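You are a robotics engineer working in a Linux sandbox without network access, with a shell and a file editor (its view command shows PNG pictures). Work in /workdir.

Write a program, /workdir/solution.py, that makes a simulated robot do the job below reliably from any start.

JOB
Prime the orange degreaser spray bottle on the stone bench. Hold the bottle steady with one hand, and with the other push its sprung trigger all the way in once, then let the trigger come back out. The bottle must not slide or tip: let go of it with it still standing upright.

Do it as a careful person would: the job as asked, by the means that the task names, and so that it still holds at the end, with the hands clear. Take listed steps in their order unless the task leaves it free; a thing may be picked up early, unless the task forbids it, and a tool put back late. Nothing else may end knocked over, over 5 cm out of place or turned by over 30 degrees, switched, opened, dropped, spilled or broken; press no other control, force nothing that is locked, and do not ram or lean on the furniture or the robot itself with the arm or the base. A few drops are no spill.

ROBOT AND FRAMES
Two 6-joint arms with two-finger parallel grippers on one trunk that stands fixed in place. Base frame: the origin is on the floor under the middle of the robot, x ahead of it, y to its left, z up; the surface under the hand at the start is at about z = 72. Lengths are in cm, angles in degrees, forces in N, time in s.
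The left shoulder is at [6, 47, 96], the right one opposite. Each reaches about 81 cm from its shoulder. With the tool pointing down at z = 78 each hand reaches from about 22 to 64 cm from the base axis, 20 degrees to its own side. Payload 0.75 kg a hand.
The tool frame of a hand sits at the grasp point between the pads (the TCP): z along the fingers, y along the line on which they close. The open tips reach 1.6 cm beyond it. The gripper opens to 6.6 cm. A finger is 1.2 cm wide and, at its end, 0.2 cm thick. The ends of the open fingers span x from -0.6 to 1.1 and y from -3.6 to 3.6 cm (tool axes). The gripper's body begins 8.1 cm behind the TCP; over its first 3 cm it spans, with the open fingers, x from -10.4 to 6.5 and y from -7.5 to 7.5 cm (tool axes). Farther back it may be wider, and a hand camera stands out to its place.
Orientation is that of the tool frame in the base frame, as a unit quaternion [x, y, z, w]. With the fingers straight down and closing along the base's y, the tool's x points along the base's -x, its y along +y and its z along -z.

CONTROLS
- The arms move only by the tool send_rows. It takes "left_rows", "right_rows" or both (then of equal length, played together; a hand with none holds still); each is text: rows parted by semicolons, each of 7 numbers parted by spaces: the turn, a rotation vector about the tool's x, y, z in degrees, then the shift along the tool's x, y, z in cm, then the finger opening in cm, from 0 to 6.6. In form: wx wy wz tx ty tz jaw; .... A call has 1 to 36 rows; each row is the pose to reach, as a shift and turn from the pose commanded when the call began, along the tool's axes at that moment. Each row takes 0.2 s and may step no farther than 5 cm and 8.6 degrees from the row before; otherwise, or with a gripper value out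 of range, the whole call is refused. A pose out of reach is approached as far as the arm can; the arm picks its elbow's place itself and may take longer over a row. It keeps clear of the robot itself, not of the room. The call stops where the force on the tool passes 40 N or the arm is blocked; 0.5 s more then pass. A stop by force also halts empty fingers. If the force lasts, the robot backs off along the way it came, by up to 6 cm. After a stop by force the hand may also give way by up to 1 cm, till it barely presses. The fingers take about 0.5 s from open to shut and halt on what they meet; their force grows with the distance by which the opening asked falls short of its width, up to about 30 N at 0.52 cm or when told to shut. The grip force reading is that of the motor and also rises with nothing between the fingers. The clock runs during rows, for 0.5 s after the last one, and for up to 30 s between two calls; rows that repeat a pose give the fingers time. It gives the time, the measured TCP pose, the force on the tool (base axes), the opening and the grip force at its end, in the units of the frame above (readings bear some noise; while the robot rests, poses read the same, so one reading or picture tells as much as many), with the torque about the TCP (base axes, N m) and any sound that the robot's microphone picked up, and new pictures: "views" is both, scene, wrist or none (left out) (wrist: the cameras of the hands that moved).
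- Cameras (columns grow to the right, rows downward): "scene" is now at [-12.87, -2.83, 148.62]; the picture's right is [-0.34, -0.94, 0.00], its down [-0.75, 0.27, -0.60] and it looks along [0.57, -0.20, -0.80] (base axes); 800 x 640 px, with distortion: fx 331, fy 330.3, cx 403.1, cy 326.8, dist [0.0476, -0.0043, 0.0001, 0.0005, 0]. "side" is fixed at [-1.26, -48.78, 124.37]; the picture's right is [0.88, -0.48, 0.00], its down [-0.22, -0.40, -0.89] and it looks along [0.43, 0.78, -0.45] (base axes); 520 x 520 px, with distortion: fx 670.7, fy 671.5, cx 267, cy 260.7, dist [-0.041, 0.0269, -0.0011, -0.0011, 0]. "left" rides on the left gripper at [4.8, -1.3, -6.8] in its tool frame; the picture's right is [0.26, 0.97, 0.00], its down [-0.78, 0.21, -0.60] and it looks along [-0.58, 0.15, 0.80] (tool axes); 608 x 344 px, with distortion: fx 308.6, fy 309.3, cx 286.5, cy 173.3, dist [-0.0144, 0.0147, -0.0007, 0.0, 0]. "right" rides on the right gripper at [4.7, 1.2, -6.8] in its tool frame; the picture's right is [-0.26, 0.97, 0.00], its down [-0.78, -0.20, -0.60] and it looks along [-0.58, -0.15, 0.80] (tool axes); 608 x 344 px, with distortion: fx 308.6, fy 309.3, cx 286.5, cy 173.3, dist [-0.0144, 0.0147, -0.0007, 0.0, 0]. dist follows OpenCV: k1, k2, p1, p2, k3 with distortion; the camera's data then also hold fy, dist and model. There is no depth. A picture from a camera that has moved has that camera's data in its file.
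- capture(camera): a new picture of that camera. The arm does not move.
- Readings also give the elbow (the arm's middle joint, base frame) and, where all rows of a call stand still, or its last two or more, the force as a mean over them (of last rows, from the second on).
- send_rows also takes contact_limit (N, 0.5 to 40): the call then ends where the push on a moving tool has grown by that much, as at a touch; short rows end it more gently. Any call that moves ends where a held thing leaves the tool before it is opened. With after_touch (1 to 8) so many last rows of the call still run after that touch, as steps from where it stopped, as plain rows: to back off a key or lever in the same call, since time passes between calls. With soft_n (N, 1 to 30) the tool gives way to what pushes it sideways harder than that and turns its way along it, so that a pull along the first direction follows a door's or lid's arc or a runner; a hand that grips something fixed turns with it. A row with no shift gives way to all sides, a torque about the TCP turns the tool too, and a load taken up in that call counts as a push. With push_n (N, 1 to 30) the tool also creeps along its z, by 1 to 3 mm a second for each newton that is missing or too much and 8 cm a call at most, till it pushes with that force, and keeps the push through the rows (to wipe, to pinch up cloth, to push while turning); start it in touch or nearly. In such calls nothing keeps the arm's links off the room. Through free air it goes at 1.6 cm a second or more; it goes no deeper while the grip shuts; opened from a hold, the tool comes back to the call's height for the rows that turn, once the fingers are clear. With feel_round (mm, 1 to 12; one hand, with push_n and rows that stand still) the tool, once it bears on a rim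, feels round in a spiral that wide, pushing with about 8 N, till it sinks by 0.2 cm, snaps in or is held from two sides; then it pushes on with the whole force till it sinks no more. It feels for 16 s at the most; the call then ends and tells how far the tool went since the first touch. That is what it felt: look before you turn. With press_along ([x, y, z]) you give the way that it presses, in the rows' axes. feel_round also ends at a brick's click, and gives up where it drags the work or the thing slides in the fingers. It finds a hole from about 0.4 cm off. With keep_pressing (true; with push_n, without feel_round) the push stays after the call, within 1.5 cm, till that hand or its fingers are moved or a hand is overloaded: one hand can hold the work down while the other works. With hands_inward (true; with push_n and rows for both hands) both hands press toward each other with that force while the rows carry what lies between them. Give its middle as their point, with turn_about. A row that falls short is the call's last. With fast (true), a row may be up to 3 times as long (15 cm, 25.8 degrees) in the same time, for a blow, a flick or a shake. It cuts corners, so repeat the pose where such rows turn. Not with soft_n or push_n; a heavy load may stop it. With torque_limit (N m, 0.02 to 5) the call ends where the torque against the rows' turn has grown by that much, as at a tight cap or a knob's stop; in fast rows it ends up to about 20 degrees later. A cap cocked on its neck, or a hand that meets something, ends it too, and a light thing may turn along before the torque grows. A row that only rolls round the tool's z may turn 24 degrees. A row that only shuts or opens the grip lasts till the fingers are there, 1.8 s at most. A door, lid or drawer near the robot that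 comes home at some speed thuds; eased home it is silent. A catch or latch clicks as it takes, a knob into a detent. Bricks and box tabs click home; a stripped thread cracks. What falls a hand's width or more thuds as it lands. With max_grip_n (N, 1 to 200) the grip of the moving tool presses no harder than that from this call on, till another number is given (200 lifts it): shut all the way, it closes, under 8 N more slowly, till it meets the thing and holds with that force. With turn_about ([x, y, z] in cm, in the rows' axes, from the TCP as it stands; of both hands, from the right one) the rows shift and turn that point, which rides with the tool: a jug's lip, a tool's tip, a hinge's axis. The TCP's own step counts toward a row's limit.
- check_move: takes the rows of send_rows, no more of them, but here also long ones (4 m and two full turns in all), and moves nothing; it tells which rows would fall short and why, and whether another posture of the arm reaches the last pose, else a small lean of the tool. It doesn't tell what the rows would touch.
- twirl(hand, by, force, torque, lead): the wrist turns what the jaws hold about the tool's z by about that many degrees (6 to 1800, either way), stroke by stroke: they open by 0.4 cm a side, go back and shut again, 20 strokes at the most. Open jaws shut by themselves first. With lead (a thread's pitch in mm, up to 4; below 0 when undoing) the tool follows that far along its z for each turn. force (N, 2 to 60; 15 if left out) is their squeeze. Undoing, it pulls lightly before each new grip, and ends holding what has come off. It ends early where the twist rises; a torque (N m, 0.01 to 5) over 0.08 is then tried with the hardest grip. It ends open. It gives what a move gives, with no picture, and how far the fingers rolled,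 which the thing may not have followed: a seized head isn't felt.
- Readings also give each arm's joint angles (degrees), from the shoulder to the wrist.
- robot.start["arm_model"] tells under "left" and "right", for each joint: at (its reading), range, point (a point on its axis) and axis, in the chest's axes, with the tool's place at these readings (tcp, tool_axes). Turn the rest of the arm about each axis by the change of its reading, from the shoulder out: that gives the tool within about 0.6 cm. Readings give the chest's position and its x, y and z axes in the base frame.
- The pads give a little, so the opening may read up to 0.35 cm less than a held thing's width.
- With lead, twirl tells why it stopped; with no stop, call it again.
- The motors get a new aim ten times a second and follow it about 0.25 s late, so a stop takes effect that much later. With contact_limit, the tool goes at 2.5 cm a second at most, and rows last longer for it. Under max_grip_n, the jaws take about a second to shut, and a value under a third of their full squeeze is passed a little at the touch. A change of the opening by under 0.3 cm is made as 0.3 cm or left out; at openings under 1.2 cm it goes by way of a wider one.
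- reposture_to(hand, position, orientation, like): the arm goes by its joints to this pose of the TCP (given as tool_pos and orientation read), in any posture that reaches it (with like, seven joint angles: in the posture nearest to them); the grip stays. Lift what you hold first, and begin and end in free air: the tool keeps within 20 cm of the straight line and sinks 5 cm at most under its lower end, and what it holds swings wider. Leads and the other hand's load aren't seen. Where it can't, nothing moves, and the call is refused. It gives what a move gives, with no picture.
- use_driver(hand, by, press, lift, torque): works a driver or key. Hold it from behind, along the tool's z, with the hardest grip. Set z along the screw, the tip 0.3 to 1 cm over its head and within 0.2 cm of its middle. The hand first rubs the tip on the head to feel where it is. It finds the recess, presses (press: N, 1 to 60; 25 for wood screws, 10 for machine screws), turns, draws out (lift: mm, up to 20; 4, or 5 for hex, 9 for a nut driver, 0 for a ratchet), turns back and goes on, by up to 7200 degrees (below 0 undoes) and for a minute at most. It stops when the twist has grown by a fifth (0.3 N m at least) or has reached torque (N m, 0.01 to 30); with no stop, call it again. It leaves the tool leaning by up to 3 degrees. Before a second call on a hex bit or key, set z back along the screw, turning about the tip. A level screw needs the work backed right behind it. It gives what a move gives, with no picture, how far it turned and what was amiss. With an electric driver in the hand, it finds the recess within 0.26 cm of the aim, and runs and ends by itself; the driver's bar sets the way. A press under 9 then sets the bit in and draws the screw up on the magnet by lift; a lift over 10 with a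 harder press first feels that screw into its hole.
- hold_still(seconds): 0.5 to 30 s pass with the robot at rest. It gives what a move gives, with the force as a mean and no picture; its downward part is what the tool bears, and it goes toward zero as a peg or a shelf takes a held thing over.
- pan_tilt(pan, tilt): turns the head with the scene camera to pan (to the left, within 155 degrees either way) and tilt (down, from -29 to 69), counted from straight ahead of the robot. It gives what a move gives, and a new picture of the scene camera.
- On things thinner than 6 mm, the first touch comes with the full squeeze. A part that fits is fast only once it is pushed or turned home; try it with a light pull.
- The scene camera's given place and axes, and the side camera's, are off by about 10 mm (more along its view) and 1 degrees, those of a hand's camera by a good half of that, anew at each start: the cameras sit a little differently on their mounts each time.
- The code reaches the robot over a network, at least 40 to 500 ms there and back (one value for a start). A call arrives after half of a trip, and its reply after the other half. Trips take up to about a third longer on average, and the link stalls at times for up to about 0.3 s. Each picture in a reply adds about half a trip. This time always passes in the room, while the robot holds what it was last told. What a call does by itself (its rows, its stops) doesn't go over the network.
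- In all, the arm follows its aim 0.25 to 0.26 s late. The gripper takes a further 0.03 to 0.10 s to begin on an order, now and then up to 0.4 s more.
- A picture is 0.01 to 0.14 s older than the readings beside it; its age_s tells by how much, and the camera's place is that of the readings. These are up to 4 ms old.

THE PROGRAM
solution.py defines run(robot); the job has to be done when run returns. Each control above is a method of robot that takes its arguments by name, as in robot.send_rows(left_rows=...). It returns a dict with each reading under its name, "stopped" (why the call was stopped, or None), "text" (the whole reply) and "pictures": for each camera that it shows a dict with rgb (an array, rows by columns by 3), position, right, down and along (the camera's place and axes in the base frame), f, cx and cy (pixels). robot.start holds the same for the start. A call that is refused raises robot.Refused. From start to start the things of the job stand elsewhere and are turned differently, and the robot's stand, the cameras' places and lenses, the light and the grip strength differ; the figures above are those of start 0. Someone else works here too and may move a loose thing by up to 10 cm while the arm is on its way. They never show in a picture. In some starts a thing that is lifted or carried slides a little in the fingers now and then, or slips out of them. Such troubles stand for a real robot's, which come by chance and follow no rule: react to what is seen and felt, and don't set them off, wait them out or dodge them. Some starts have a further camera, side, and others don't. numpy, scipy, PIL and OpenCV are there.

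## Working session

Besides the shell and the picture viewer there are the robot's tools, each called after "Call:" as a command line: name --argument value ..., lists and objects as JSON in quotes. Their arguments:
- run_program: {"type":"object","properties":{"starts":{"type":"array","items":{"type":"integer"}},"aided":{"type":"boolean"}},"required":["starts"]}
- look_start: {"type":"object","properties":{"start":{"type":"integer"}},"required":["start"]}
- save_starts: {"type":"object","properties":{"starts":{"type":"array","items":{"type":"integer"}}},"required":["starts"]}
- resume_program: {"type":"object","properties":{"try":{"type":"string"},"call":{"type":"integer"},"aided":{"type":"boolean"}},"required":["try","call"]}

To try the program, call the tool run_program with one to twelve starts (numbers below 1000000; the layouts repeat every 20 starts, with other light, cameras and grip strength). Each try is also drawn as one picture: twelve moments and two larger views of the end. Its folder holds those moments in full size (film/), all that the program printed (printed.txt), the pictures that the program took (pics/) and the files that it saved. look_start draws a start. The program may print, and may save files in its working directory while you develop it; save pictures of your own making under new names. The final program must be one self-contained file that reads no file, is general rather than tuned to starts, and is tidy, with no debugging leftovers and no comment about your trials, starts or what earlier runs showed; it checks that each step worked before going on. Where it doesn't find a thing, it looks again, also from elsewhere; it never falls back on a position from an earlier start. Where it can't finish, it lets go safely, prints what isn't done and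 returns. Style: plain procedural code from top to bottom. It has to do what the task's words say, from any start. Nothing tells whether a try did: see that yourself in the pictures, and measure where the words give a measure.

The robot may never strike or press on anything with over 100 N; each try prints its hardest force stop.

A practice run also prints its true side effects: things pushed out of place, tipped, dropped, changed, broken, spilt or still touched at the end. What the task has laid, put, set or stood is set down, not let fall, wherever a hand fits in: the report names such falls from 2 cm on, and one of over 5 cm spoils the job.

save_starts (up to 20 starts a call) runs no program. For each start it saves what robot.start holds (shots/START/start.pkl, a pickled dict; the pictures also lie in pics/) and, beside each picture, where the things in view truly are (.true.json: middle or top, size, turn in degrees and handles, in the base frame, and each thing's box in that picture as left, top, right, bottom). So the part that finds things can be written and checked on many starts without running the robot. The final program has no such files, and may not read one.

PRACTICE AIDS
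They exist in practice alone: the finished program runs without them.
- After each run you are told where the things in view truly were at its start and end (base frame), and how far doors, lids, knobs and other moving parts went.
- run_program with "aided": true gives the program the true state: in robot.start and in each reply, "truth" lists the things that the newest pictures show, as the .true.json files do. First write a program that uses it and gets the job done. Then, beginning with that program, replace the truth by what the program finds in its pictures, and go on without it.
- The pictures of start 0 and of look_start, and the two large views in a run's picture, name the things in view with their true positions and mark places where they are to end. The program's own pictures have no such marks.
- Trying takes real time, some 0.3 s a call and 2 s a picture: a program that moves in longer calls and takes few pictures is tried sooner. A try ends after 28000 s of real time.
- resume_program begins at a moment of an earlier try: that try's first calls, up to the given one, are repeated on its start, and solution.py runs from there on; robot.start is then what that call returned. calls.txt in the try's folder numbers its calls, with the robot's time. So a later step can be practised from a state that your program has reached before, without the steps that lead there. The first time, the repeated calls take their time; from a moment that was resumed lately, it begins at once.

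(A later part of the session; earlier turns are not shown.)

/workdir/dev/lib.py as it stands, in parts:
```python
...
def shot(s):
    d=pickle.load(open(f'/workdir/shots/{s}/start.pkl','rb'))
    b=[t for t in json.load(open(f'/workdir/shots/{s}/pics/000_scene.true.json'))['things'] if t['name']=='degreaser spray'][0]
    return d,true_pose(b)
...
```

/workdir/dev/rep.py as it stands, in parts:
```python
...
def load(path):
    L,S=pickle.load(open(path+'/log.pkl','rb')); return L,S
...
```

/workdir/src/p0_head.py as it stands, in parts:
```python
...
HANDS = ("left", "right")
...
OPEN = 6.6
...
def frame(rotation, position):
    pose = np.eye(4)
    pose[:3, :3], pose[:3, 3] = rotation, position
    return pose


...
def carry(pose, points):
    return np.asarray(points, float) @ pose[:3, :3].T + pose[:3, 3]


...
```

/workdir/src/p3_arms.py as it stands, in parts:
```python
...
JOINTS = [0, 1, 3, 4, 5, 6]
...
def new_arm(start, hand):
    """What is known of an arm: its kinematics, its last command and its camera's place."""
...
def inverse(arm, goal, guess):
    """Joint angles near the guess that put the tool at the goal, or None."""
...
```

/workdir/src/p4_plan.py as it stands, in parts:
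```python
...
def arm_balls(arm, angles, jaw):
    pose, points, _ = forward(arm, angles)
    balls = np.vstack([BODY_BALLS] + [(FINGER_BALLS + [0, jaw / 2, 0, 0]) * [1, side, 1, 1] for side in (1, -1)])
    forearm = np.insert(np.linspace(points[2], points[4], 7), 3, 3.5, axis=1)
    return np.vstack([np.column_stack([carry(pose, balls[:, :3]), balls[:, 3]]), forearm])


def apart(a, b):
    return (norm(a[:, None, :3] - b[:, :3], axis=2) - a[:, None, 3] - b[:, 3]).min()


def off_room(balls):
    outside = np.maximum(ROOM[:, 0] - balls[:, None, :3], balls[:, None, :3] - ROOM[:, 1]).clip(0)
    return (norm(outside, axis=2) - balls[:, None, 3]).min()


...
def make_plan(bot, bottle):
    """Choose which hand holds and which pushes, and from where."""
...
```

View /workdir/start0/pics/000_scene.png

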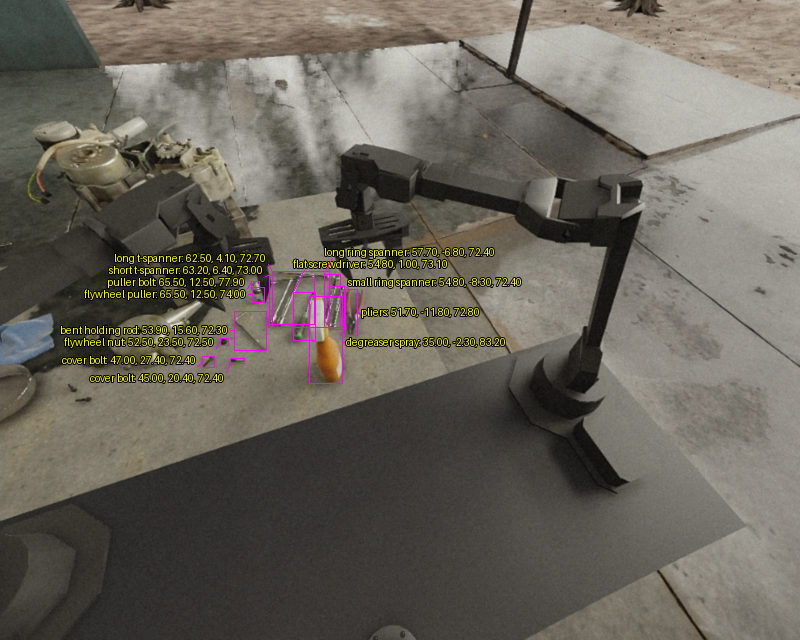

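```bash
cd /workdir && ls runs/006_start3 runs/006_start3/film; cat runs/006_start3/printed.txt | head; cat dev/t10.py; python dev/rep.py 006_start3 2>&1 | head -120
```

```text
runs/006_start3:
calls.txt
film
film.png
log.pkl
pics
printed.txt
solution.py

runs/006_start3/film:
00_0s.png
01_9s.png
02_20s.png
03_31s.png
04_43s.png
05_54s.png
06_65s.png
07_76s.png
08_90s.png
09_105s.png
10_121s.png
11_122s.png
from rep import *
def replay(L):
    st=dict(L[0][3]); st['pictures']={c:pic(L[0][3],c) for c in st['pictures']}
    A={h:new_arm(st,h) for h in HANDS}; out=[]
    for i,(s,name,kw,r) in enumerate(L):
        if name not in('send_rows','hold_still'): continue
        for h in HANDS:
            a=A[h]
            if h+'_rows' in kw:
                x=np.array(kw[h+'_rows'].split(';')[-1].split(),float); a['aim']=nudge(a['aim'],np.r_[x[3:6],np.radians(x[:3])],np.zeros(3))
            q=inverse(a,tool_pose(r,h),np.array(r[h+'_joint angles'])[JOINTS]); qa=inverse(a,a['aim'],q)
            T,P,X=forward(a,q); J=np.vstack([np.cross(X,T[:3,3]-P).T/100,X.T])
            tau=J.T@np.r_[r[h+'_wrist_force'],r[h+'_wrist_torque']]
            out.append((i,h,r['t'],q,qa-q,tau,J,h+'_rows' in kw))
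    return A,out
if __name__=='__main__':
    L,S=load(sorted(glob.glob('/workdir/runs/*'+sys.argv[1]))[-1]); A,out=replay(L)
    for h in HANDS:
        o=[x for x in out if x[1]==h]; D=np.array([x[4] for x in o]); T=np.array([x[5] for x in o])
        print(h,[(round(np.polyfit(D[:,j],T[:,j],1)[0],3),round(np.polyfit(D[:,j],T[:,j],1)[1],2),round(np.corrcoef(D[:,j],T[:,j])[0,1],2)) for j in range(6)])
    for x in out:
        if x[1]=='left' and 22<=x[0]<=96 and (x[0]<34 or x[0]%3==0): print(x[0],x[2],'lead',x[4],'tau',x[5])
0 start  | [49.2, 10.9, 83.2] y57 t0 g-0.0
1 2 park>send l [30.39, 31.81, 104.88] F [11 -5  3] 6.59 
2 5 park>send r [30.17, -31.67, 104.9] F [11  8  4] 6.59 
3 6 hand_picture>send l [30.24, 31.83, 104.84] F [11 -5  1] 6.59 
4 7 hand_picture>send r [30.08, -31.77, 104.89] F [10  7  2] 6.59 
5 pan_tilt  | [49.2, 10.9, 83.2] y57 t0 g-0.0
6 13 swing>send r [42.65, -0.73, 99.49] F [ -9 -12   0] 6.59 
7    SEE r q 0.91 tip [13.    1.55 25.5 ] jump [ 1.38 -1.16  1.2 ] [-0.3  1.7 -1.6]   | [49.2, 10.9, 83.2] y57 t0 g-0.0
8 16 settle>send r [43.66, 3.26, 98.07] F [ -8 -14   1] 6.59 
9    SEE r q 0.93 tip [ 9.11  0.4  24.01] jump [ 0.14 -0.36 -0.02] [-0.1 -0.1  0.4]   | [49.2, 10.9, 83.2] y57 t0 g-0.0
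10 19 settle>send r [45.62, 6.78, 97.07] F [-11 -18  -1] 6.59 
11    SEE r q 0.92 tip [ 5.2   0.11 23.08] jump [-0.08 -0.11 -0.2 ] [0.  0.  0.3]   | [49.2, 10.9, 83.2] y57 t0 g-0.0
12 21 settle>send r [47.26, 9.46, 95.94] F [-15 -20  -2] 6.59 
13    SEE r q 0.87 tip [ 2.07 -0.01 21.97] jump [-0.01 -0.03 -0.13] [0.1 0.2 0.3]   | [49.2, 10.9, 83.2] y57 t0 g-0.0
14 24 settle>send r [48.81, 11.68, 94.13] F [-17 -23  -1] 6.59 
15    SEE r q 0.84 tip [-0.62  0.11 20.25] jump [ 0.04 -0.06 -0.12] [0.2 0.2 0.3]   | [49.2, 10.9, 83.2] y57 t0 g-0.0
16 26 relax>send r [48.76, 11.72, 94.24] F [-10 -10  -1] 6.59 
17 31 set_jaw>send r [48.8, 11.79, 94.43] F [-10 -13   0] 2.4 
18 33 set_jaw>send r [48.8, 11.79, 94.43] F [-4 -5  3] 2.37 
19    SEE r q 0.84 tip [-0.6   0.01 20.51] jump [-0.07  0.   -0.01] [-0.4 -0.1 -0.4]   | [49.2, 10.9, 83.2] y57 t0 g-0.0
20 35 send r [48.81, 11.81, 94.43] F [-2 -3  6] 2.37 
21    SEE r q 0.86 tip [-0.61  0.   20.51] jump [-0.02 -0.    0.01] [-0.2  0.  -0.1]   | [49.3, 10.9, 83.2] y57 t0 g-0.0
22 43 swing>send l [35.78, 14.79, 98.27] F [0 1 4] 6.59 
23    SEE l q 0.81 tip [  2.84 -12.02  25.33] jump [ 4.11 -0.47  1.07] [ 2.6 -4.4 -1.9]   | [49.3, 10.9, 83.2] y57 t0 g-0.0
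24 45 settle>send l [33.15, 12.64, 98.27] F [-2 12  1] 6.59 
25    SEE l q 0.81 tip [  6.  -12.8  25.4] jump [ 0.11 -0.07 -0.17] [ 0.  -0.1  0.1]   | [49.3, 10.9, 83.2] y57 t0 g-0.0
26 48 settle>send l [38.53, 10.54, 94.03] F [-7 10  5] 6.59 
27    SEE l q 0.81 tip [ 4.58 -7.04 21.32] jump [-0.32 -0.32 -0.39] [-0.4  0.1  0.1]   | [49.3, 10.9, 83.2] y57 t0 g-0.0
28 51 settle>send l [41.47, 9.61, 90.8] F [-8  9  5] 6.59 
29    SEE l q 0.82 tip [ 3.69 -4.07 18.2 ] jump [-0.27 -0.08 -0.21] [-0.3 -0.1 -0.6]   | [49.3, 10.9, 83.2] y57 t0 g-0.0
30 54 settle>send l [43.54, 9.24, 89.62] F [-5  7  5] 6.59 
31    SEE l q 0.82 tip [ 2.83 -2.28 17.1 ] jump [-0.16 -0.03 -0.07] [-0.4 -0.1 -0.2]   | [49.3, 10.9, 83.2] y57 t0 g-0.0
32 56 settle>send l [43.62, 9.55, 89.4] F [ 5 -8 -6] 6.59 
33    SEE l q 0.83 tip [ 2.49 -2.51 16.78] jump [-0.03 -0.03  0.03] [ 0.1  0.  -0.2]   | [49.3, 10.9, 83.2] y57 t0 g-0.0
34 58 settle>send l [45.19, 9.16, 88.8] F [-10  11   5] 6.59 
35    SEE l q 0.76 tip [ 2.05 -0.85 16.35] jump [-0.09  0.01 -0.05] [-0.3  0.2  0.3]   | [49.3, 10.9, 83.2] y57 t0 g-0.0
36 60 relax>send l [45.24, 9.12, 88.81] F [1 0 0] 6.59 
37    SEE l q 0.77 tip [ 2.03 -0.84 16.35] jump [ 0.    0.02 -0.02] [-0.   0.   0.2] [0.5  0.63]  | [49.3, 10.9, 83.2] y57 t0 g-0.0
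38 62 push_trigger l [45.49, 9.48, 88.76] F [ 5 -9 -3] 6.59 
39    SEE l q 0.78 tip [ 1.57 -0.88 16.31] jump [-0.01 -0.01  0.04] [ 0.  -0.1 -0.1] [0.5  0.71]  | [49.3, 10.9, 83.2] y57 t0 g-0.0
40 65 push_trigger l [45.47, 9.59, 88.68] F [  4 -11  -5] 6.59 
41    SEE l q 0.76 tip [ 1.51 -0.94 16.24] jump [-0.   -0.02 -0.  ] [-0.   0.1 -0.1] [0.25 0.71]  | [49.3, 10.9, 83.2] y57 t0 g-0.0
42 67 push_trigger l [45.49, 9.61, 88.64] F [  2 -10  -6] 6.59 
43    SEE l q 0.79 tip [ 1.49 -0.91 16.22] jump [-0.   -0.01 -0.02] [-0.1 -0.1  0.1] [0.25 0.78]  | [49.3, 10.9, 83.2] y57 t0 g-0.0
44 69 push_trigger l [45.51, 9.64, 88.58] F [  4 -11  -6] 6.59 
45    SEE l q 0.78 tip [ 1.45 -0.9  16.16] jump [-0.   -0.02  0.  ] [-0.  -0.1 -0.1] [0.75 0.76]  | [49.3, 11.0, 83.2] y57 t0 g0.3
46 72 push_trigger l [45.62, 9.85, 88.56] F [  2 -16  -8] 6.59 
47    SEE l q 0.78 tip [ 1.29 -0.88 16.14] jump [-0.06 -0.05  0.01] [-0.1  0.   0.2] [3.   0.77]  | [49.3, 11.0, 83.2] y57 t0 g2.5
48 74 push_trigger l [45.74, 10.13, 88.48] F [  1 -14  -7] 6.59 
49    SEE l q 0.81 tip [ 0.97 -0.9  16.05] jump [-0.01 -0.05  0.03] [0.1 0.2 0.1] [8.   0.92]  | [49.3, 11.0, 83.2] y57 t0 g7.6
50 76 push_trigger l [46.0, 10.48, 88.47] F [ -1 -16  -9] 6.59 
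51    SEE l q 0.81 tip [ 0.63 -0.92 15.99] jump [-0.08  0.03  0.08] [-0.   0.3 -0. ] [13.75  0.94]  | [49.4, 11.1, 83.3] y57 t0 g13.1
52 78 push_trigger l [46.1, 10.5, 88.5] F [ -4 -13  -9] 6.59 
53    SEE l q 0.81 tip [ 0.67 -0.9  16.02] jump [-0.07  0.05 -0.01] [-0.   0.4 -0. ] [12.75  0.93]  | [49.5, 11.2, 83.3] y57 t1 g12.2
54 81 push_trigger l [46.25, 10.66, 88.33] F [ -7 -12 -11] 6.59 
55    SEE l q 0.81 tip [ 0.38 -0.93 15.91] jump [ 0.06  0.08 -0.03] [-0.2  0.1 -0. ] [17.75  0.95]  | [49.5, 11.1, 83.3] y57 t1 g17.1
56 83 push_trigger l [46.37, 10.77, 88.43] F [  3 -22 -11] 6.59 
57    SEE l q 0.77 tip [ 0.17 -0.91 16.01] jump [0.09 0.   0.03] [0.  0.4 0.7] [20.25  0.96]  | [49.4, 11.1, 83.3] y57 t1 g20.0
58 85 push_trigger l [46.3, 10.84, 88.41] F [  2 -25 -15] 6.62 
59    SEE l q 0.77 tip [ 0.16 -0.91 16.  ] jump [-0.01 -0.09 -0.03] [0.2 0.1 0.3] [20.25  0.95]  | [49.4, 11.1, 83.3] y57 t1 g20.0
60 90 push_trigger l [45.32, 9.39, 89.14] F [-5 12  6] 6.59 
61 90 settle>send l [45.25, 9.31, 88.72] F [-6 11  7] 6.59 
62    SEE l q 0.75 tip [ 2.04 -0.65 16.28] jump [ 0.02 -0.19 -0.03] [-0.3 -0.9 -1. ] [0.25 0.64]  | [49.1, 11.2, 83.3] y57 t1 g-0.0
63 93 settle>send l [43.41, 10.01, 88.67] F [  9 -11  -9] 6.59 
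64 94 settle>send l [41.57, 10.41, 90.75] F [  8 -12  -9] 6.59 
65 96 settle>send l [38.62, 11.73, 93.74] F [  8 -12  -8] 6.59 
66 99 settle>send l [32.99, 13.52, 97.94] F [  6 -12  -5] 6.59 
67 105 swing>send l [29.99, 32.0, 104.42] F [ 1 -2 -8] 6.59 
68 106 relax>send r [48.6, 11.91, 94.44] F [-14 -18  -1] 2.37 
69    SEE r q 0.85 tip [-0.62  0.01 20.5 ] jump [ 0.07 -0.23  0.01] [-0.1 -0.2  0.2]   | [49.0, 11.0, 83.2] y57 t0 g-0.0
70 110 set_jaw>send r [48.62, 11.95, 94.44] F [2 2 3] 6.59 
71    SEE r q 0.86 tip [-0.69  0.05 20.5 ] jump [ 0.02 -0.05 -0.01] [0.2 0.2 0.1]   | [49.0, 11.0, 83.2] y57 t0 g-0.0
72 112 settle>send r [47.01, 9.83, 94.13] F [16 24 -2] 6.59 
73 114 settle>send r [45.32, 7.04, 96.76] F [15 19 -1] 6.59 
74 116 settle>send r [42.87, 3.53, 97.74] F [12 18 -2] 6.59 
75 118 settle>send r [40.17, -0.64, 99.58] F [11 15  0] 6.59 
76 121 swing>send r [30.17, -31.65, 104.83] F [9 9 3] 6.59 
77 pan_tilt  | [49.0, 11.0, 83.2] y57 t0 g-0.0
```

```bash
cd /workdir/dev && python t9.py 2>&1 | head -50; cat /workdir/shots/0/pics/000_scene.true.json
```

```text
0 [34. -2.] front  -15 cost 0.08 | hold l head 0 50 u0.0 0.08 F19 q5 53 | push -1.0 30 10 0.00 F15 q5 72 room 3.7
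1 [38. 12.] front  -59 cost 0.06 | hold l head 0 70 u0.0 0.00 F15 q5 48 | push -1.0 40 10 0.06 F16 q5 42 room 4.3
2 [47.  8.] front  102 none
2 [47.  8.] front  102 cost 1.40 | hold r neck -35 12 u0.7 0.78 F19 q5 34 | push -1.0 60 10 0.62 F19 q5 85 room 3.7
3 [50. 12.] front -123 cost 2.72 | hold r head 180 40 u1.5 2.13 F28 q5 29 | push -1.0 20 10 0.31 F14 q5 58 room 2.4
3 [50. 12.] front -123 cost 1.56 | hold l neck 35 12 u0.7 0.77 F16 q5 67 | push -1.0 60 10 0.56 F21 q5 44 room 2.5
4 [29. -4.] front   46 cost 0.02 | hold r head 0 60 u0.0 0.00 F15 q5 36 | push 1.0 40 10 0.02 F14 q5 58 room 4.3
5 [44.  5.] front   18 cost 0.58 | hold r head 0 40 u0.0 0.57 F22 q5 46 | push 1.0 30 10 0.00 F17 q5 75 room 3.7
6 [38.  3.] front -133 cost 3.20 | hold r head 180 60 u1.5 0.15 F18 q5 43 | push -1.0 12 20 1.85 F14 q5 45 room 1.3
6 [38.  3.] front -133 cost 0.91 | hold l neck 35 12 u0.7 0.77 F15 q5 64 | push 1.0 50 10 0.15 F15 q5 59 room 3.5
7 [43.  1.] front  -38 cost 0.06 | hold l head 0 60 u0.0 0.06 F20 q5 46 | push -1.0 30 10 0.00 F15 q5 56 room 3.8
8 [ 40. -11.] front  129 cost 2.07 | hold r head 0 40 u1.5 2.03 F19 q5 83 | push -1.0 40 10 0.04 F19 q5 60 room 4.2
8 [ 40. -11.] front  129 cost 0.91 | hold r neck -35 12 u0.7 0.77 F14 q5 69 | push -1.0 50 10 0.15 F17 q5 53 room 3.5
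9 [42. 12.] front  -58 cost 0.02 | hold l head 0 60 u0.0 0.00 F15 q5 37 | push -1.0 40 10 0.02 F17 q5 40 room 4.3
10 [37.  1.] front -142 cost 2.79 | hold r head 180 70 u0.0 0.24 F22 q5 61 | push -1.0 12 20 1.61 F14 q5 41 room 1.6
10 [37.  1.] front -142 cost 0.91 | hold l neck 35 12 u0.7 0.77 F16 q5 69 | push 1.0 50 10 0.15 F14 q5 58 room 3.5
11 [36. 16.] front  172 cost 0.81 | hold l head 180 70 u-1.5 0.15 F15 q5 53 | push 1.0 30 20 0.48 F19 q5 25 room 2.7
12 [36.  5.] front  138 cost 3.59 | hold l head 180 70 u-1.5 0.15 F18 q5 54 | push 1.0 40 30 2.48 F19 q5 62 room 1.5
12 [36.  5.] front  138 cost 0.91 | hold r neck -35 12 u0.7 0.77 F17 q5 60 | push -1.0 50 10 0.15 F14 q5 66 room 3.5
13 [39. -4.] front   13 cost 0.00 | hold r head 0 60 u0.0 0.00 F18 q5 53 | push 1.0 30 10 0.00 F18 q5 70 room 3.8
14 [36. -8.] front  158 cost 0.71 | hold r head 180 60 u0.0 0.60 F19 q5 73 | push -1.0 40 10 0.06 F15 q5 48 room 3.1
15 [37. -9.] front  -73 cost 0.36 | hold l head 0 50 u0.0 0.18 F21 q5 35 | push -1.0 50 20 0.18 F15 q5 50 room 4.8
16 [ 33. -16.] front  102 cost 0.65 | hold r head 0 60 u0.0 0.00 F15 q5 55 | push -1.0 60 20 0.65 F22 q5 55 room 5.5
17 [42.  7.] front -165 cost 0.83 | hold l head 180 60 u0.0 0.72 F21 q5 70 | push 1.0 30 10 0.00 F15 q5 47 room 2.8
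18 [35. -2.] front -137 cost 3.94 | hold r head 180 70 u-1.5 0.17 F19 q5 56 | push -1.0 40 30 2.81 F17 q5 62 room 1.5
18 [35. -2.] front -137 cost 0.91 | hold l neck 35 12 u0.7 0.77 F16 q5 62 | push 1.0 50 10 0.15 F14 q5 64 room 3.5
19 [41. 12.] front  -62 cost 0.06 | hold l head 0 60 u0.0 0.00 F15 q5 38 | push -1.0 40 10 0.06 F16 q5 40 room 4.3
   [58. 14.] front -143 [99.    6.36]
   [47. 14.] front   20 [99.    2.74]
   [49. 18.] front   97 [99 99]
   [55. 17.] front -106 [99.    4.43]
   [52.  8.] front   87 [99.    2.96]
   [46. 18.] front -121 [7.26 4.17]
   [ 45. -12.] front   -2 [99.    2.98]
   [49. 12.] front    9 [99.   3.5]
[[ 0.39  0.39]
 [ 1.17  0.91]
 [ 3.22  1.59]
 [99.    2.97]]
{"time_s": 0.0, "things": [{"name": "degreaser spray", "centre": [35.0, -2.3, 83.2], "size": [9.9, 5.2, 22.5], "yaw": 165.0, "tilt": 0, "foot_top_z": [72.0, 94.5], "box": [309, 296, 342, 383]}, {"name": "degreaser spray trigger", "centre": [38.0, -3.1, 90.0], "handles": [[38.7, -3.3, 89.5]], "moves": "turns", "axis": [0.25, 0.97, 0.0], "pivot": [37.6, -3.0, 92.3], "now": -0.0, "shut_open": [0.0, 20.0]}, {"name": "cover bolt", "centre": [45.0, 20.4, 72.4], "size": [1.2, 1.0, 3.2], "yaw": -26.0, "tilt": 85, "foot_top_z": [71.5, 73.3], "box": [230, 358, 244, 363]}, {"name": "pliers", "centre": [51.7, -11.8, 72.8], "size": [17.3, 4.0, 1.6], "yaw": 160.0, "tilt": 1, "foot_top_z": [71.8, 73.7], "handles": [[55.2, -13.9, 72.7]], "box": [345, 289, 357, 335]}, {"name": "flat screwdriver", "centre": [54.8, 1.0, 73.1], "size": [18.4, 2.4, 2.2], "yaw": -24.0, "tilt": 0, "foot_top_z": [72.0, 74.2], "handles": [[50.1, 3.1, 73.0]], "box": [293, 292, 315, 340]}, {"name": "bent holding rod", "centre": [53.9, 15.6, 72.3], "size": [15.4, 4.6, 1.0], "yaw": -152.0, "tilt": 0, "foot_top_z": [71.9, 72.8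], "box": [234, 311, 266, 350]}, {"name": "cover bolt", "centre": [47.0, 27.4, 72.4], "size": [1.2, 1.0, 3.2], "yaw": 51.0, "tilt": 85, "foot_top_z": [71.5, 73.3], "box": [202, 356, 214, 367]}, {"name": "small ring spanner", "centre": [54.8, -8.3, 72.4], "size": [16.7, 1.8, 0.8], "yaw": 157.0, "tilt": 0, "foot_top_z": [72.0, 72.8], "box": [329, 286, 344, 329]}, {"name": "flywheel nut", "centre": [52.5, 23.5, 72.5], "size": [1.8, 1.5, 1.0], "yaw": -70.0, "tilt": 0, "foot_top_z": [72.0, 72.9], "box": [220, 338, 228, 345]}, {"name": "long ring spanner", "centre": [57.7, -6.8, 72.4], "size": [22.4, 2.6, 0.8], "yaw": 156.0, "tilt": 0, "foot_top_z": [72.0, 72.8], "box": [324, 274, 340, 327]}, {"name": "puller bolt", "centre": [65.5, 12.5, 77.9], "handles": [[65.5, 12.5, 78.0]], "moves": "turns", "axis": [0.0, 0.0, -1.0], "pivot": [65.5, 12.5, 77.8], "now": 0.0, "shut_open": [0.0, 1440.0], "box": [251, 281, 259, 289]}, {"name": "puller spindle", "centre": [65.5, 12.5, 75.6], "moves": "slides", "axis": [0.0, 0.0, -1.0], "now": 0.0, "shut_open": [0.0, 0.6]}, {"name": "flywheel puller", "centre": [65.5, 12.5, 74.0], "size": [3.1, 2.7, 4.1], "yaw": -90.0, "tilt": 0, "foot_top_z": [72.0, 76.1], "box": [252, 287, 264, 302]}, {"name": "short t-spanner", "centre": [63.2, 6.4, 73.0], "size": [14.4, 19.2, 1.5], "yaw": -117.0, "tilt": 6, "foot_top_z": [71.3, 74.7], "box": [269, 275, 314, 324]}, {"name": "long t-spanner", "centre": [62.5, 4.1, 72.7], "size": [18.3, 21.4, 1.8], "yaw": -115.0, "tilt": 1, "foot_top_z": [71.6, 73.8], "box": [272, 271, 329, 327]}]}
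```

View /workdir/runs/006_start3/film.png

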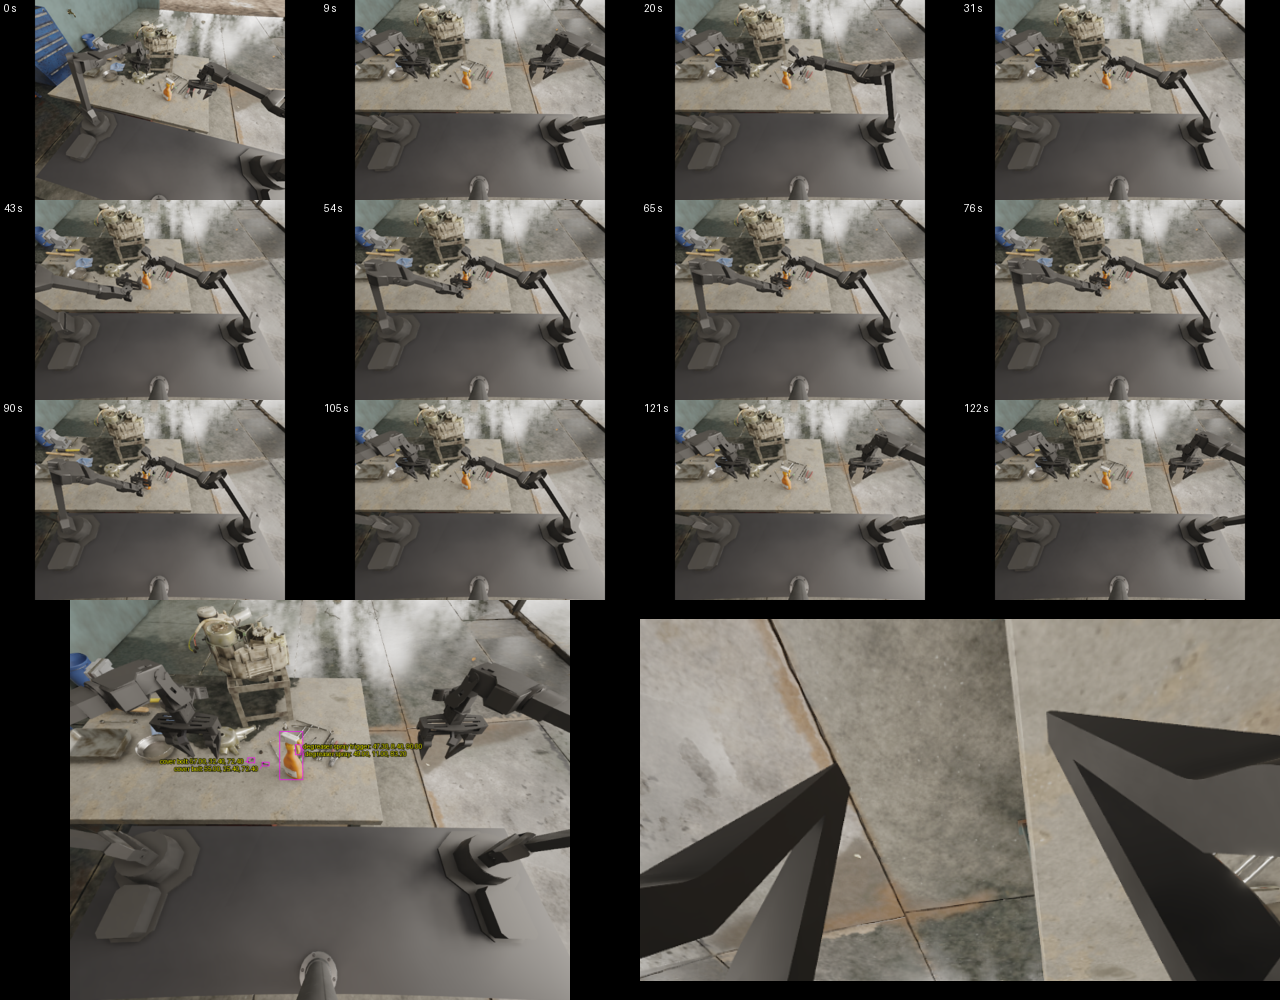

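View /workdir/tmp/z0.png

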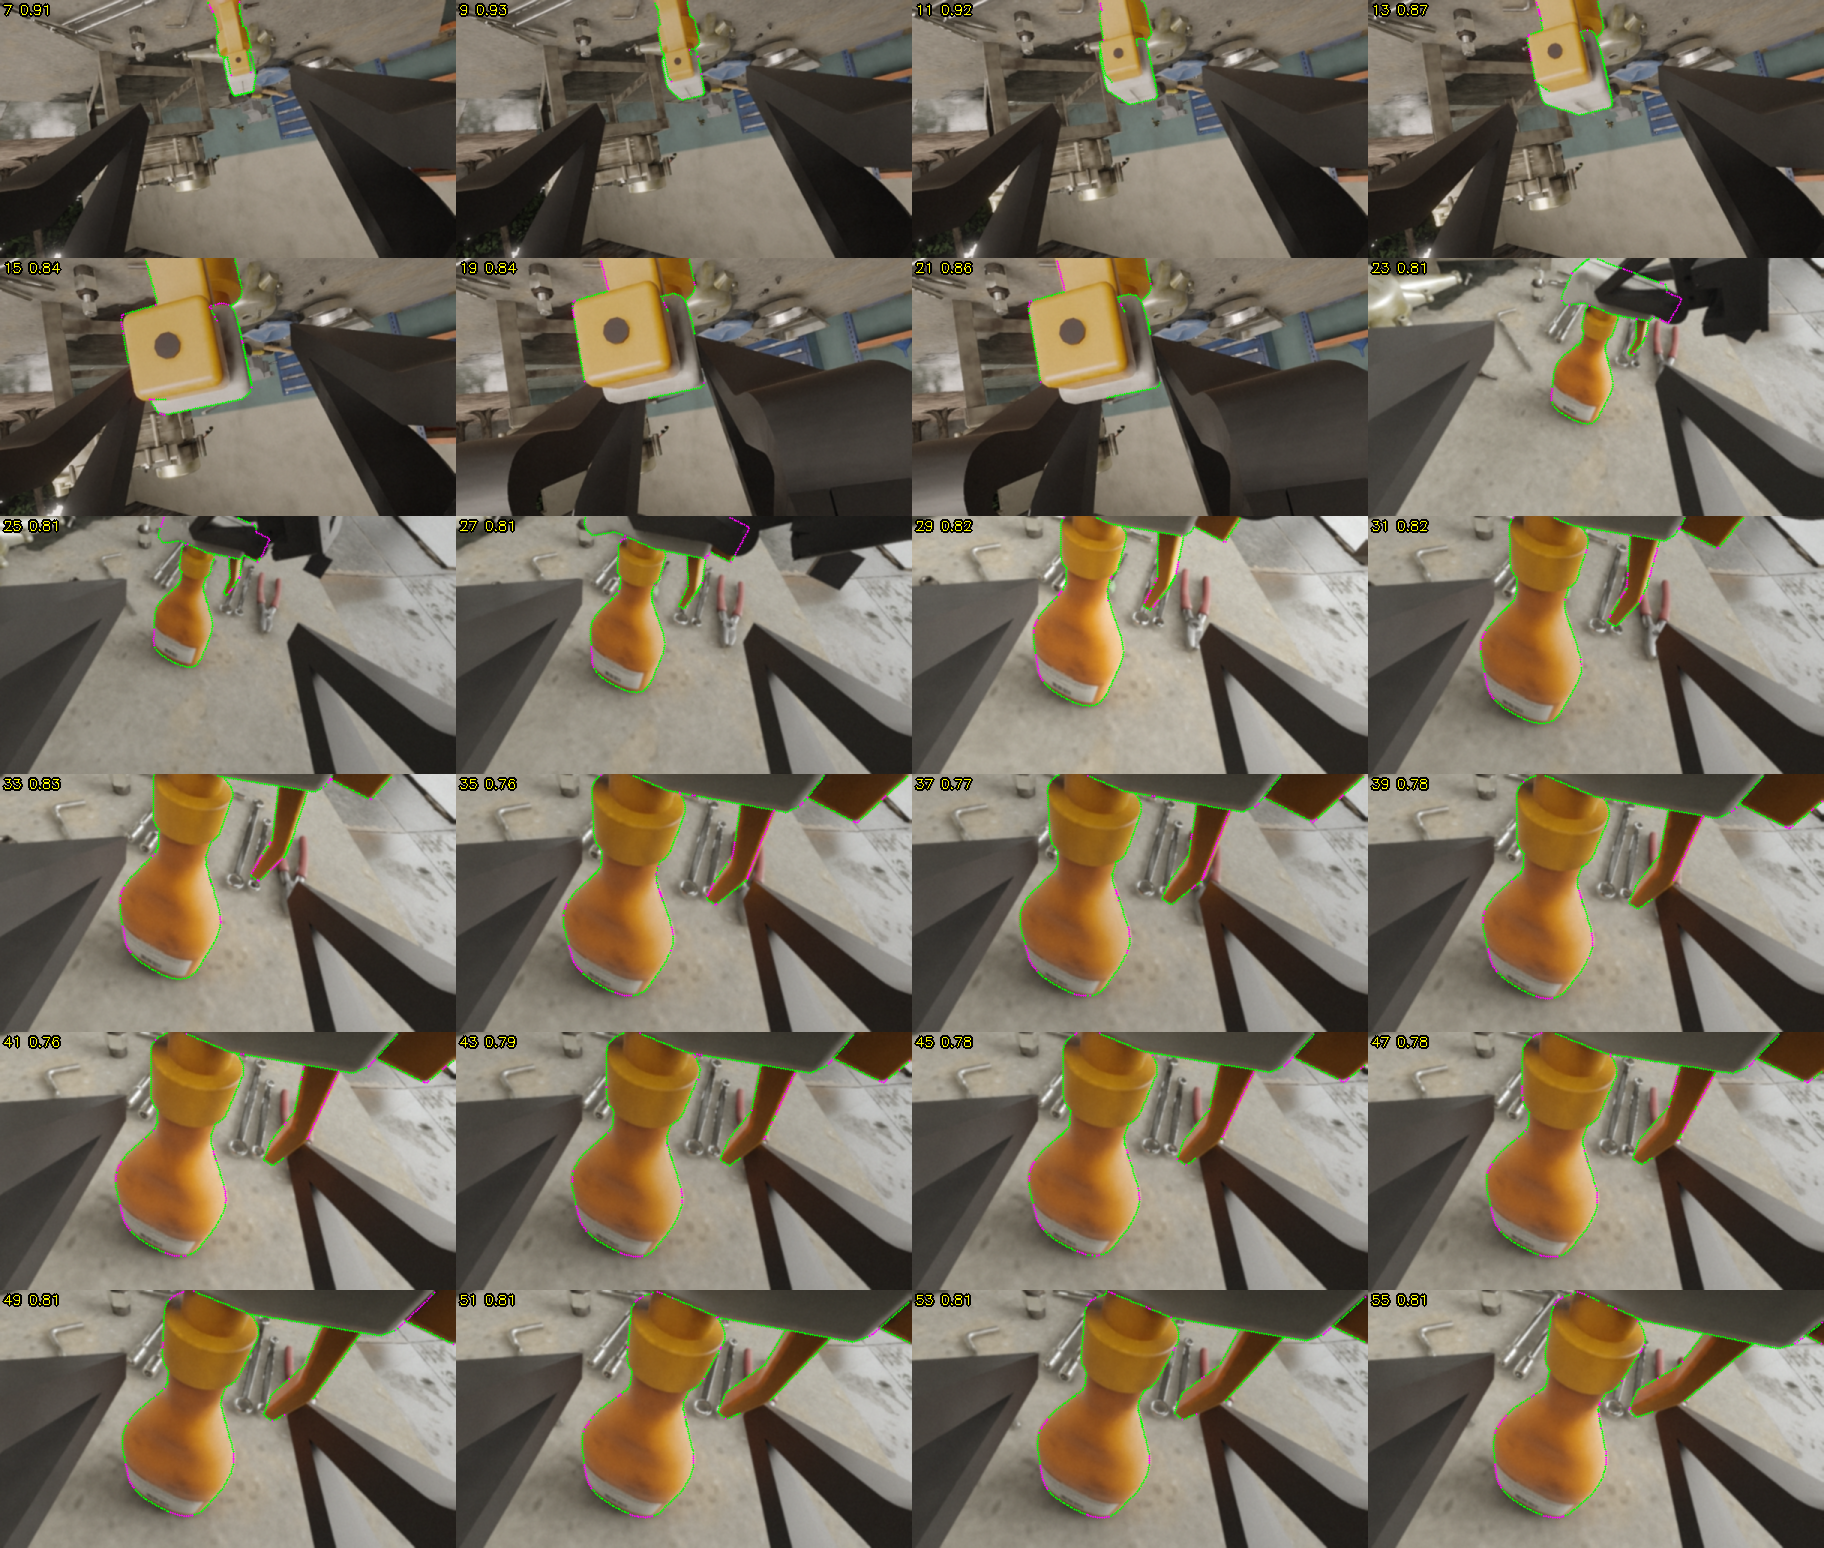

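```bash
cd /workdir/dev && cat > t14.py <<'EOF'
from t9 import *
BB=np.array([(0,0,4,4),(0,0,10,3.3),(0,0,16,1.7),(-2,0,20.3,2.3),(1,0,20.7,2),(4.3,0,21.2,1.6),(4.2,0,17.5,1.7)])
for park in ((30,32,105),(28,40,108)):
  print(park)
  for s in range(20):
    d,B=shot(s); bot={h:new_arm(d,h) for h in HANDS}
    for h,side in zip(HANDS,(1,-1)):
        bot[h]['park']=inverse(bot[h],frame(bot[h]['aim'][:3,:3],np.array(park)*[1,side,1]),np.array(d[h+'_joint angles'])[JOINTS])
    t=time.time(); c,g,p=make_plan(bot,B); t=time.time()-t
    bb=np.column_stack([carry(B,BB[:,:3]),BB[:,3]]); o=[]
    for w,other in ((g,arm_balls(p['arm'],p['arm']['park'],OPEN)),(p,g['balls'][-1])):
        path=[arm_balls(w['arm'],q,OPEN) for q in np.linspace(w['arm']['park'],w['postures'][0],15)]
        o+= ['| bottle %.1f (end %.1f) room %.1f other %.1f'%(min(apart(b,bb) for b in path),apart(path[-1],bb),min(off_room(b) for b in path),min(apart(b,other) for b in path+w['balls']))]
    print(s,*o,'%.1fs'%t, bot['left']['park'].round() if s==0 else '')
EOF
python t14.py; python - <<'EOF'
import pickle
d=pickle.load(open('/workdir/shots/0/start.pkl','rb')); print(d['arm_model']['left']['range'])
EOF
```

```text
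(30, 32, 105)
0 | bottle 10.1 (end 12.4) room 16.5 other 19.6 | bottle 11.9 (end 12.8) room 11.9 other 3.7 0.3s [ 32. -14. 107.  -0.  88.  32.]
1 | bottle 12.9 (end 12.9) room 23.4 other 32.3 | bottle 12.9 (end 12.9) room 9.8 other 4.3 0.3s 
2 | bottle 10.7 (end 10.7) room 14.4 other 28.8 | bottle 8.4 (end 13.1) room 6.0 other 3.7 0.4s 
3 | bottle 9.1 (end 10.7) room 13.4 other 45.6 | bottle 11.9 (end 13.1) room 5.0 other 2.5 0.5s 
4 | bottle 11.9 (end 12.6) room 18.8 other 25.6 | bottle 12.4 (end 12.9) room 7.7 other 4.3 0.5s 
5 | bottle 11.0 (end 12.3) room 15.5 other 18.0 | bottle 11.1 (end 12.8) room 11.4 other 3.7 0.3s 
6 | bottle 10.1 (end 10.7) room 14.4 other 35.0 | bottle 12.5 (end 13.0) room 11.9 other 3.5 0.5s 
7 | bottle 12.6 (end 12.6) room 23.0 other 24.5 | bottle 12.3 (end 12.8) room 11.9 other 3.8 0.3s 
8 | bottle 9.0 (end 10.7) room 14.4 other 42.1 | bottle 13.0 (end 13.0) room 11.9 other 3.5 0.5s 
9 | bottle 12.6 (end 12.6) room 23.4 other 35.1 | bottle 12.9 (end 12.9) room 11.9 other 4.3 0.2s 
10 | bottle 10.2 (end 10.7) room 14.4 other 33.6 | bottle 12.3 (end 13.0) room 11.6 other 3.5 0.4s 
11 | bottle 9.8 (end 11.0) room 22.5 other 34.1 | bottle 12.0 (end 12.0) room 7.9 other 2.7 0.7s 
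12 | bottle 10.7 (end 10.7) room 14.4 other 28.2 | bottle 11.2 (end 13.0) room 11.9 other 3.5 0.6s 
13 | bottle 11.5 (end 12.6) room 20.5 other 23.9 | bottle 12.4 (end 12.8) room 11.9 other 3.8 0.3s 
14 | bottle 8.7 (end 11.2) room 19.6 other 19.5 | bottle 12.9 (end 12.9) room 8.1 other 3.1 0.6s 
15 | bottle 12.4 (end 12.4) room 19.9 other 16.0 | bottle 11.3 (end 12.2) room 10.4 other 4.8 0.5s 
16 | bottle 12.6 (end 12.6) room 23.1 other 36.6 | bottle 12.3 (end 12.3) room 16.4 other 5.5 0.7s 
17 | bottle 9.4 (end 11.2) room 21.6 other 19.0 | bottle 12.8 (end 12.8) room 11.9 other 2.8 0.6s 
18 | bottle 10.5 (end 10.7) room 14.4 other 30.3 | bottle 11.6 (end 13.0) room 11.9 other 3.5 0.5s 
19 | bottle 12.6 (end 12.6) room 23.2 other 33.9 | bottle 12.9 (end 12.9) room 11.3 other 4.3 0.3s 
(28, 40, 108)
0 | bottle 10.2 (end 12.4) room 16.5 other 27.9 | bottle 12.8 (end 12.8) room 11.9 other 3.7 0.3s [ 18. -24. 110.  -0.  95.  18.]
1 | bottle 12.9 (end 12.9) room 23.7 other 41.0 | bottle 12.9 (end 12.9) room 9.8 other 4.3 0.3s 
2 | bottle 10.7 (end 10.7) room 14.4 other 37.2 | bottle 12.0 (end 13.1) room 6.0 other 3.7 0.4s 
3 | bottle 10.4 (end 10.7) room 13.4 other 54.2 | bottle 11.6 (end 13.1) room 5.0 other 2.5 0.4s 
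4 | bottle 12.3 (end 12.6) room 18.8 other 34.1 | bottle 12.9 (end 12.9) room 7.7 other 4.3 0.3s 
5 | bottle 10.9 (end 12.3) room 15.5 other 26.7 | bottle 12.5 (end 12.8) room 11.4 other 3.7 0.3s 
6 | bottle 10.7 (end 10.7) room 14.4 other 43.6 | bottle 13.0 (end 13.0) room 11.9 other 3.5 0.4s 
7 | bottle 12.6 (end 12.6) room 23.0 other 33.3 | bottle 12.8 (end 12.8) room 11.9 other 3.8 0.2s 
8 | bottle 10.4 (end 10.7) room 14.4 other 50.9 | bottle 13.0 (end 13.0) room 11.9 other 3.5 0.5s 
9 | bottle 12.6 (end 12.6) room 23.9 other 43.8 | bottle 12.9 (end 12.9) room 11.9 other 4.3 0.2s 
10 | bottle 10.7 (end 10.7) room 14.4 other 42.2 | bottle 13.0 (end 13.0) room 11.6 other 3.5 0.4s 
11 | bottle 10.5 (end 11.0) room 22.5 other 42.5 | bottle 12.0 (end 12.0) room 7.9 other 2.7 0.5s 
12 | bottle 10.7 (end 10.7) room 14.4 other 36.7 | bottle 12.9 (end 13.0) room 11.9 other 3.5 0.4s 
13 | bottle 11.8 (end 12.6) room 20.5 other 32.3 | bottle 12.8 (end 12.8) room 11.9 other 3.8 0.2s 
14 | bottle 9.3 (end 11.2) room 19.6 other 27.1 | bottle 12.9 (end 12.9) room 8.1 other 3.1 0.4s 
15 | bottle 12.4 (end 12.4) room 19.9 other 24.7 | bottle 11.9 (end 12.2) room 10.4 other 4.8 0.3s 
16 | bottle 12.6 (end 12.6) room 24.0 other 45.2 | bottle 12.3 (end 12.3) room 16.4 other 5.5 0.5s 
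17 | bottle 9.8 (end 11.2) room 21.6 other 27.1 | bottle 12.8 (end 12.8) room 11.9 other 2.8 0.4s 
18 | bottle 10.7 (end 10.7) room 14.4 other 38.9 | bottle 13.0 (end 13.0) room 11.9 other 3.5 0.4s 
19 | bottle 12.6 (end 12.6) room 23.4 other 42.6 | bottle 12.9 (end 12.9) room 11.3 other 4.3 0.2s 
[[-175.0, 175.0], [-104.0, 70.0], [0.0, 0.0], [2.0, 178.0], [-175.0, 175.0], [-105.0, 126.0], [-175.0, 175.0]]
```

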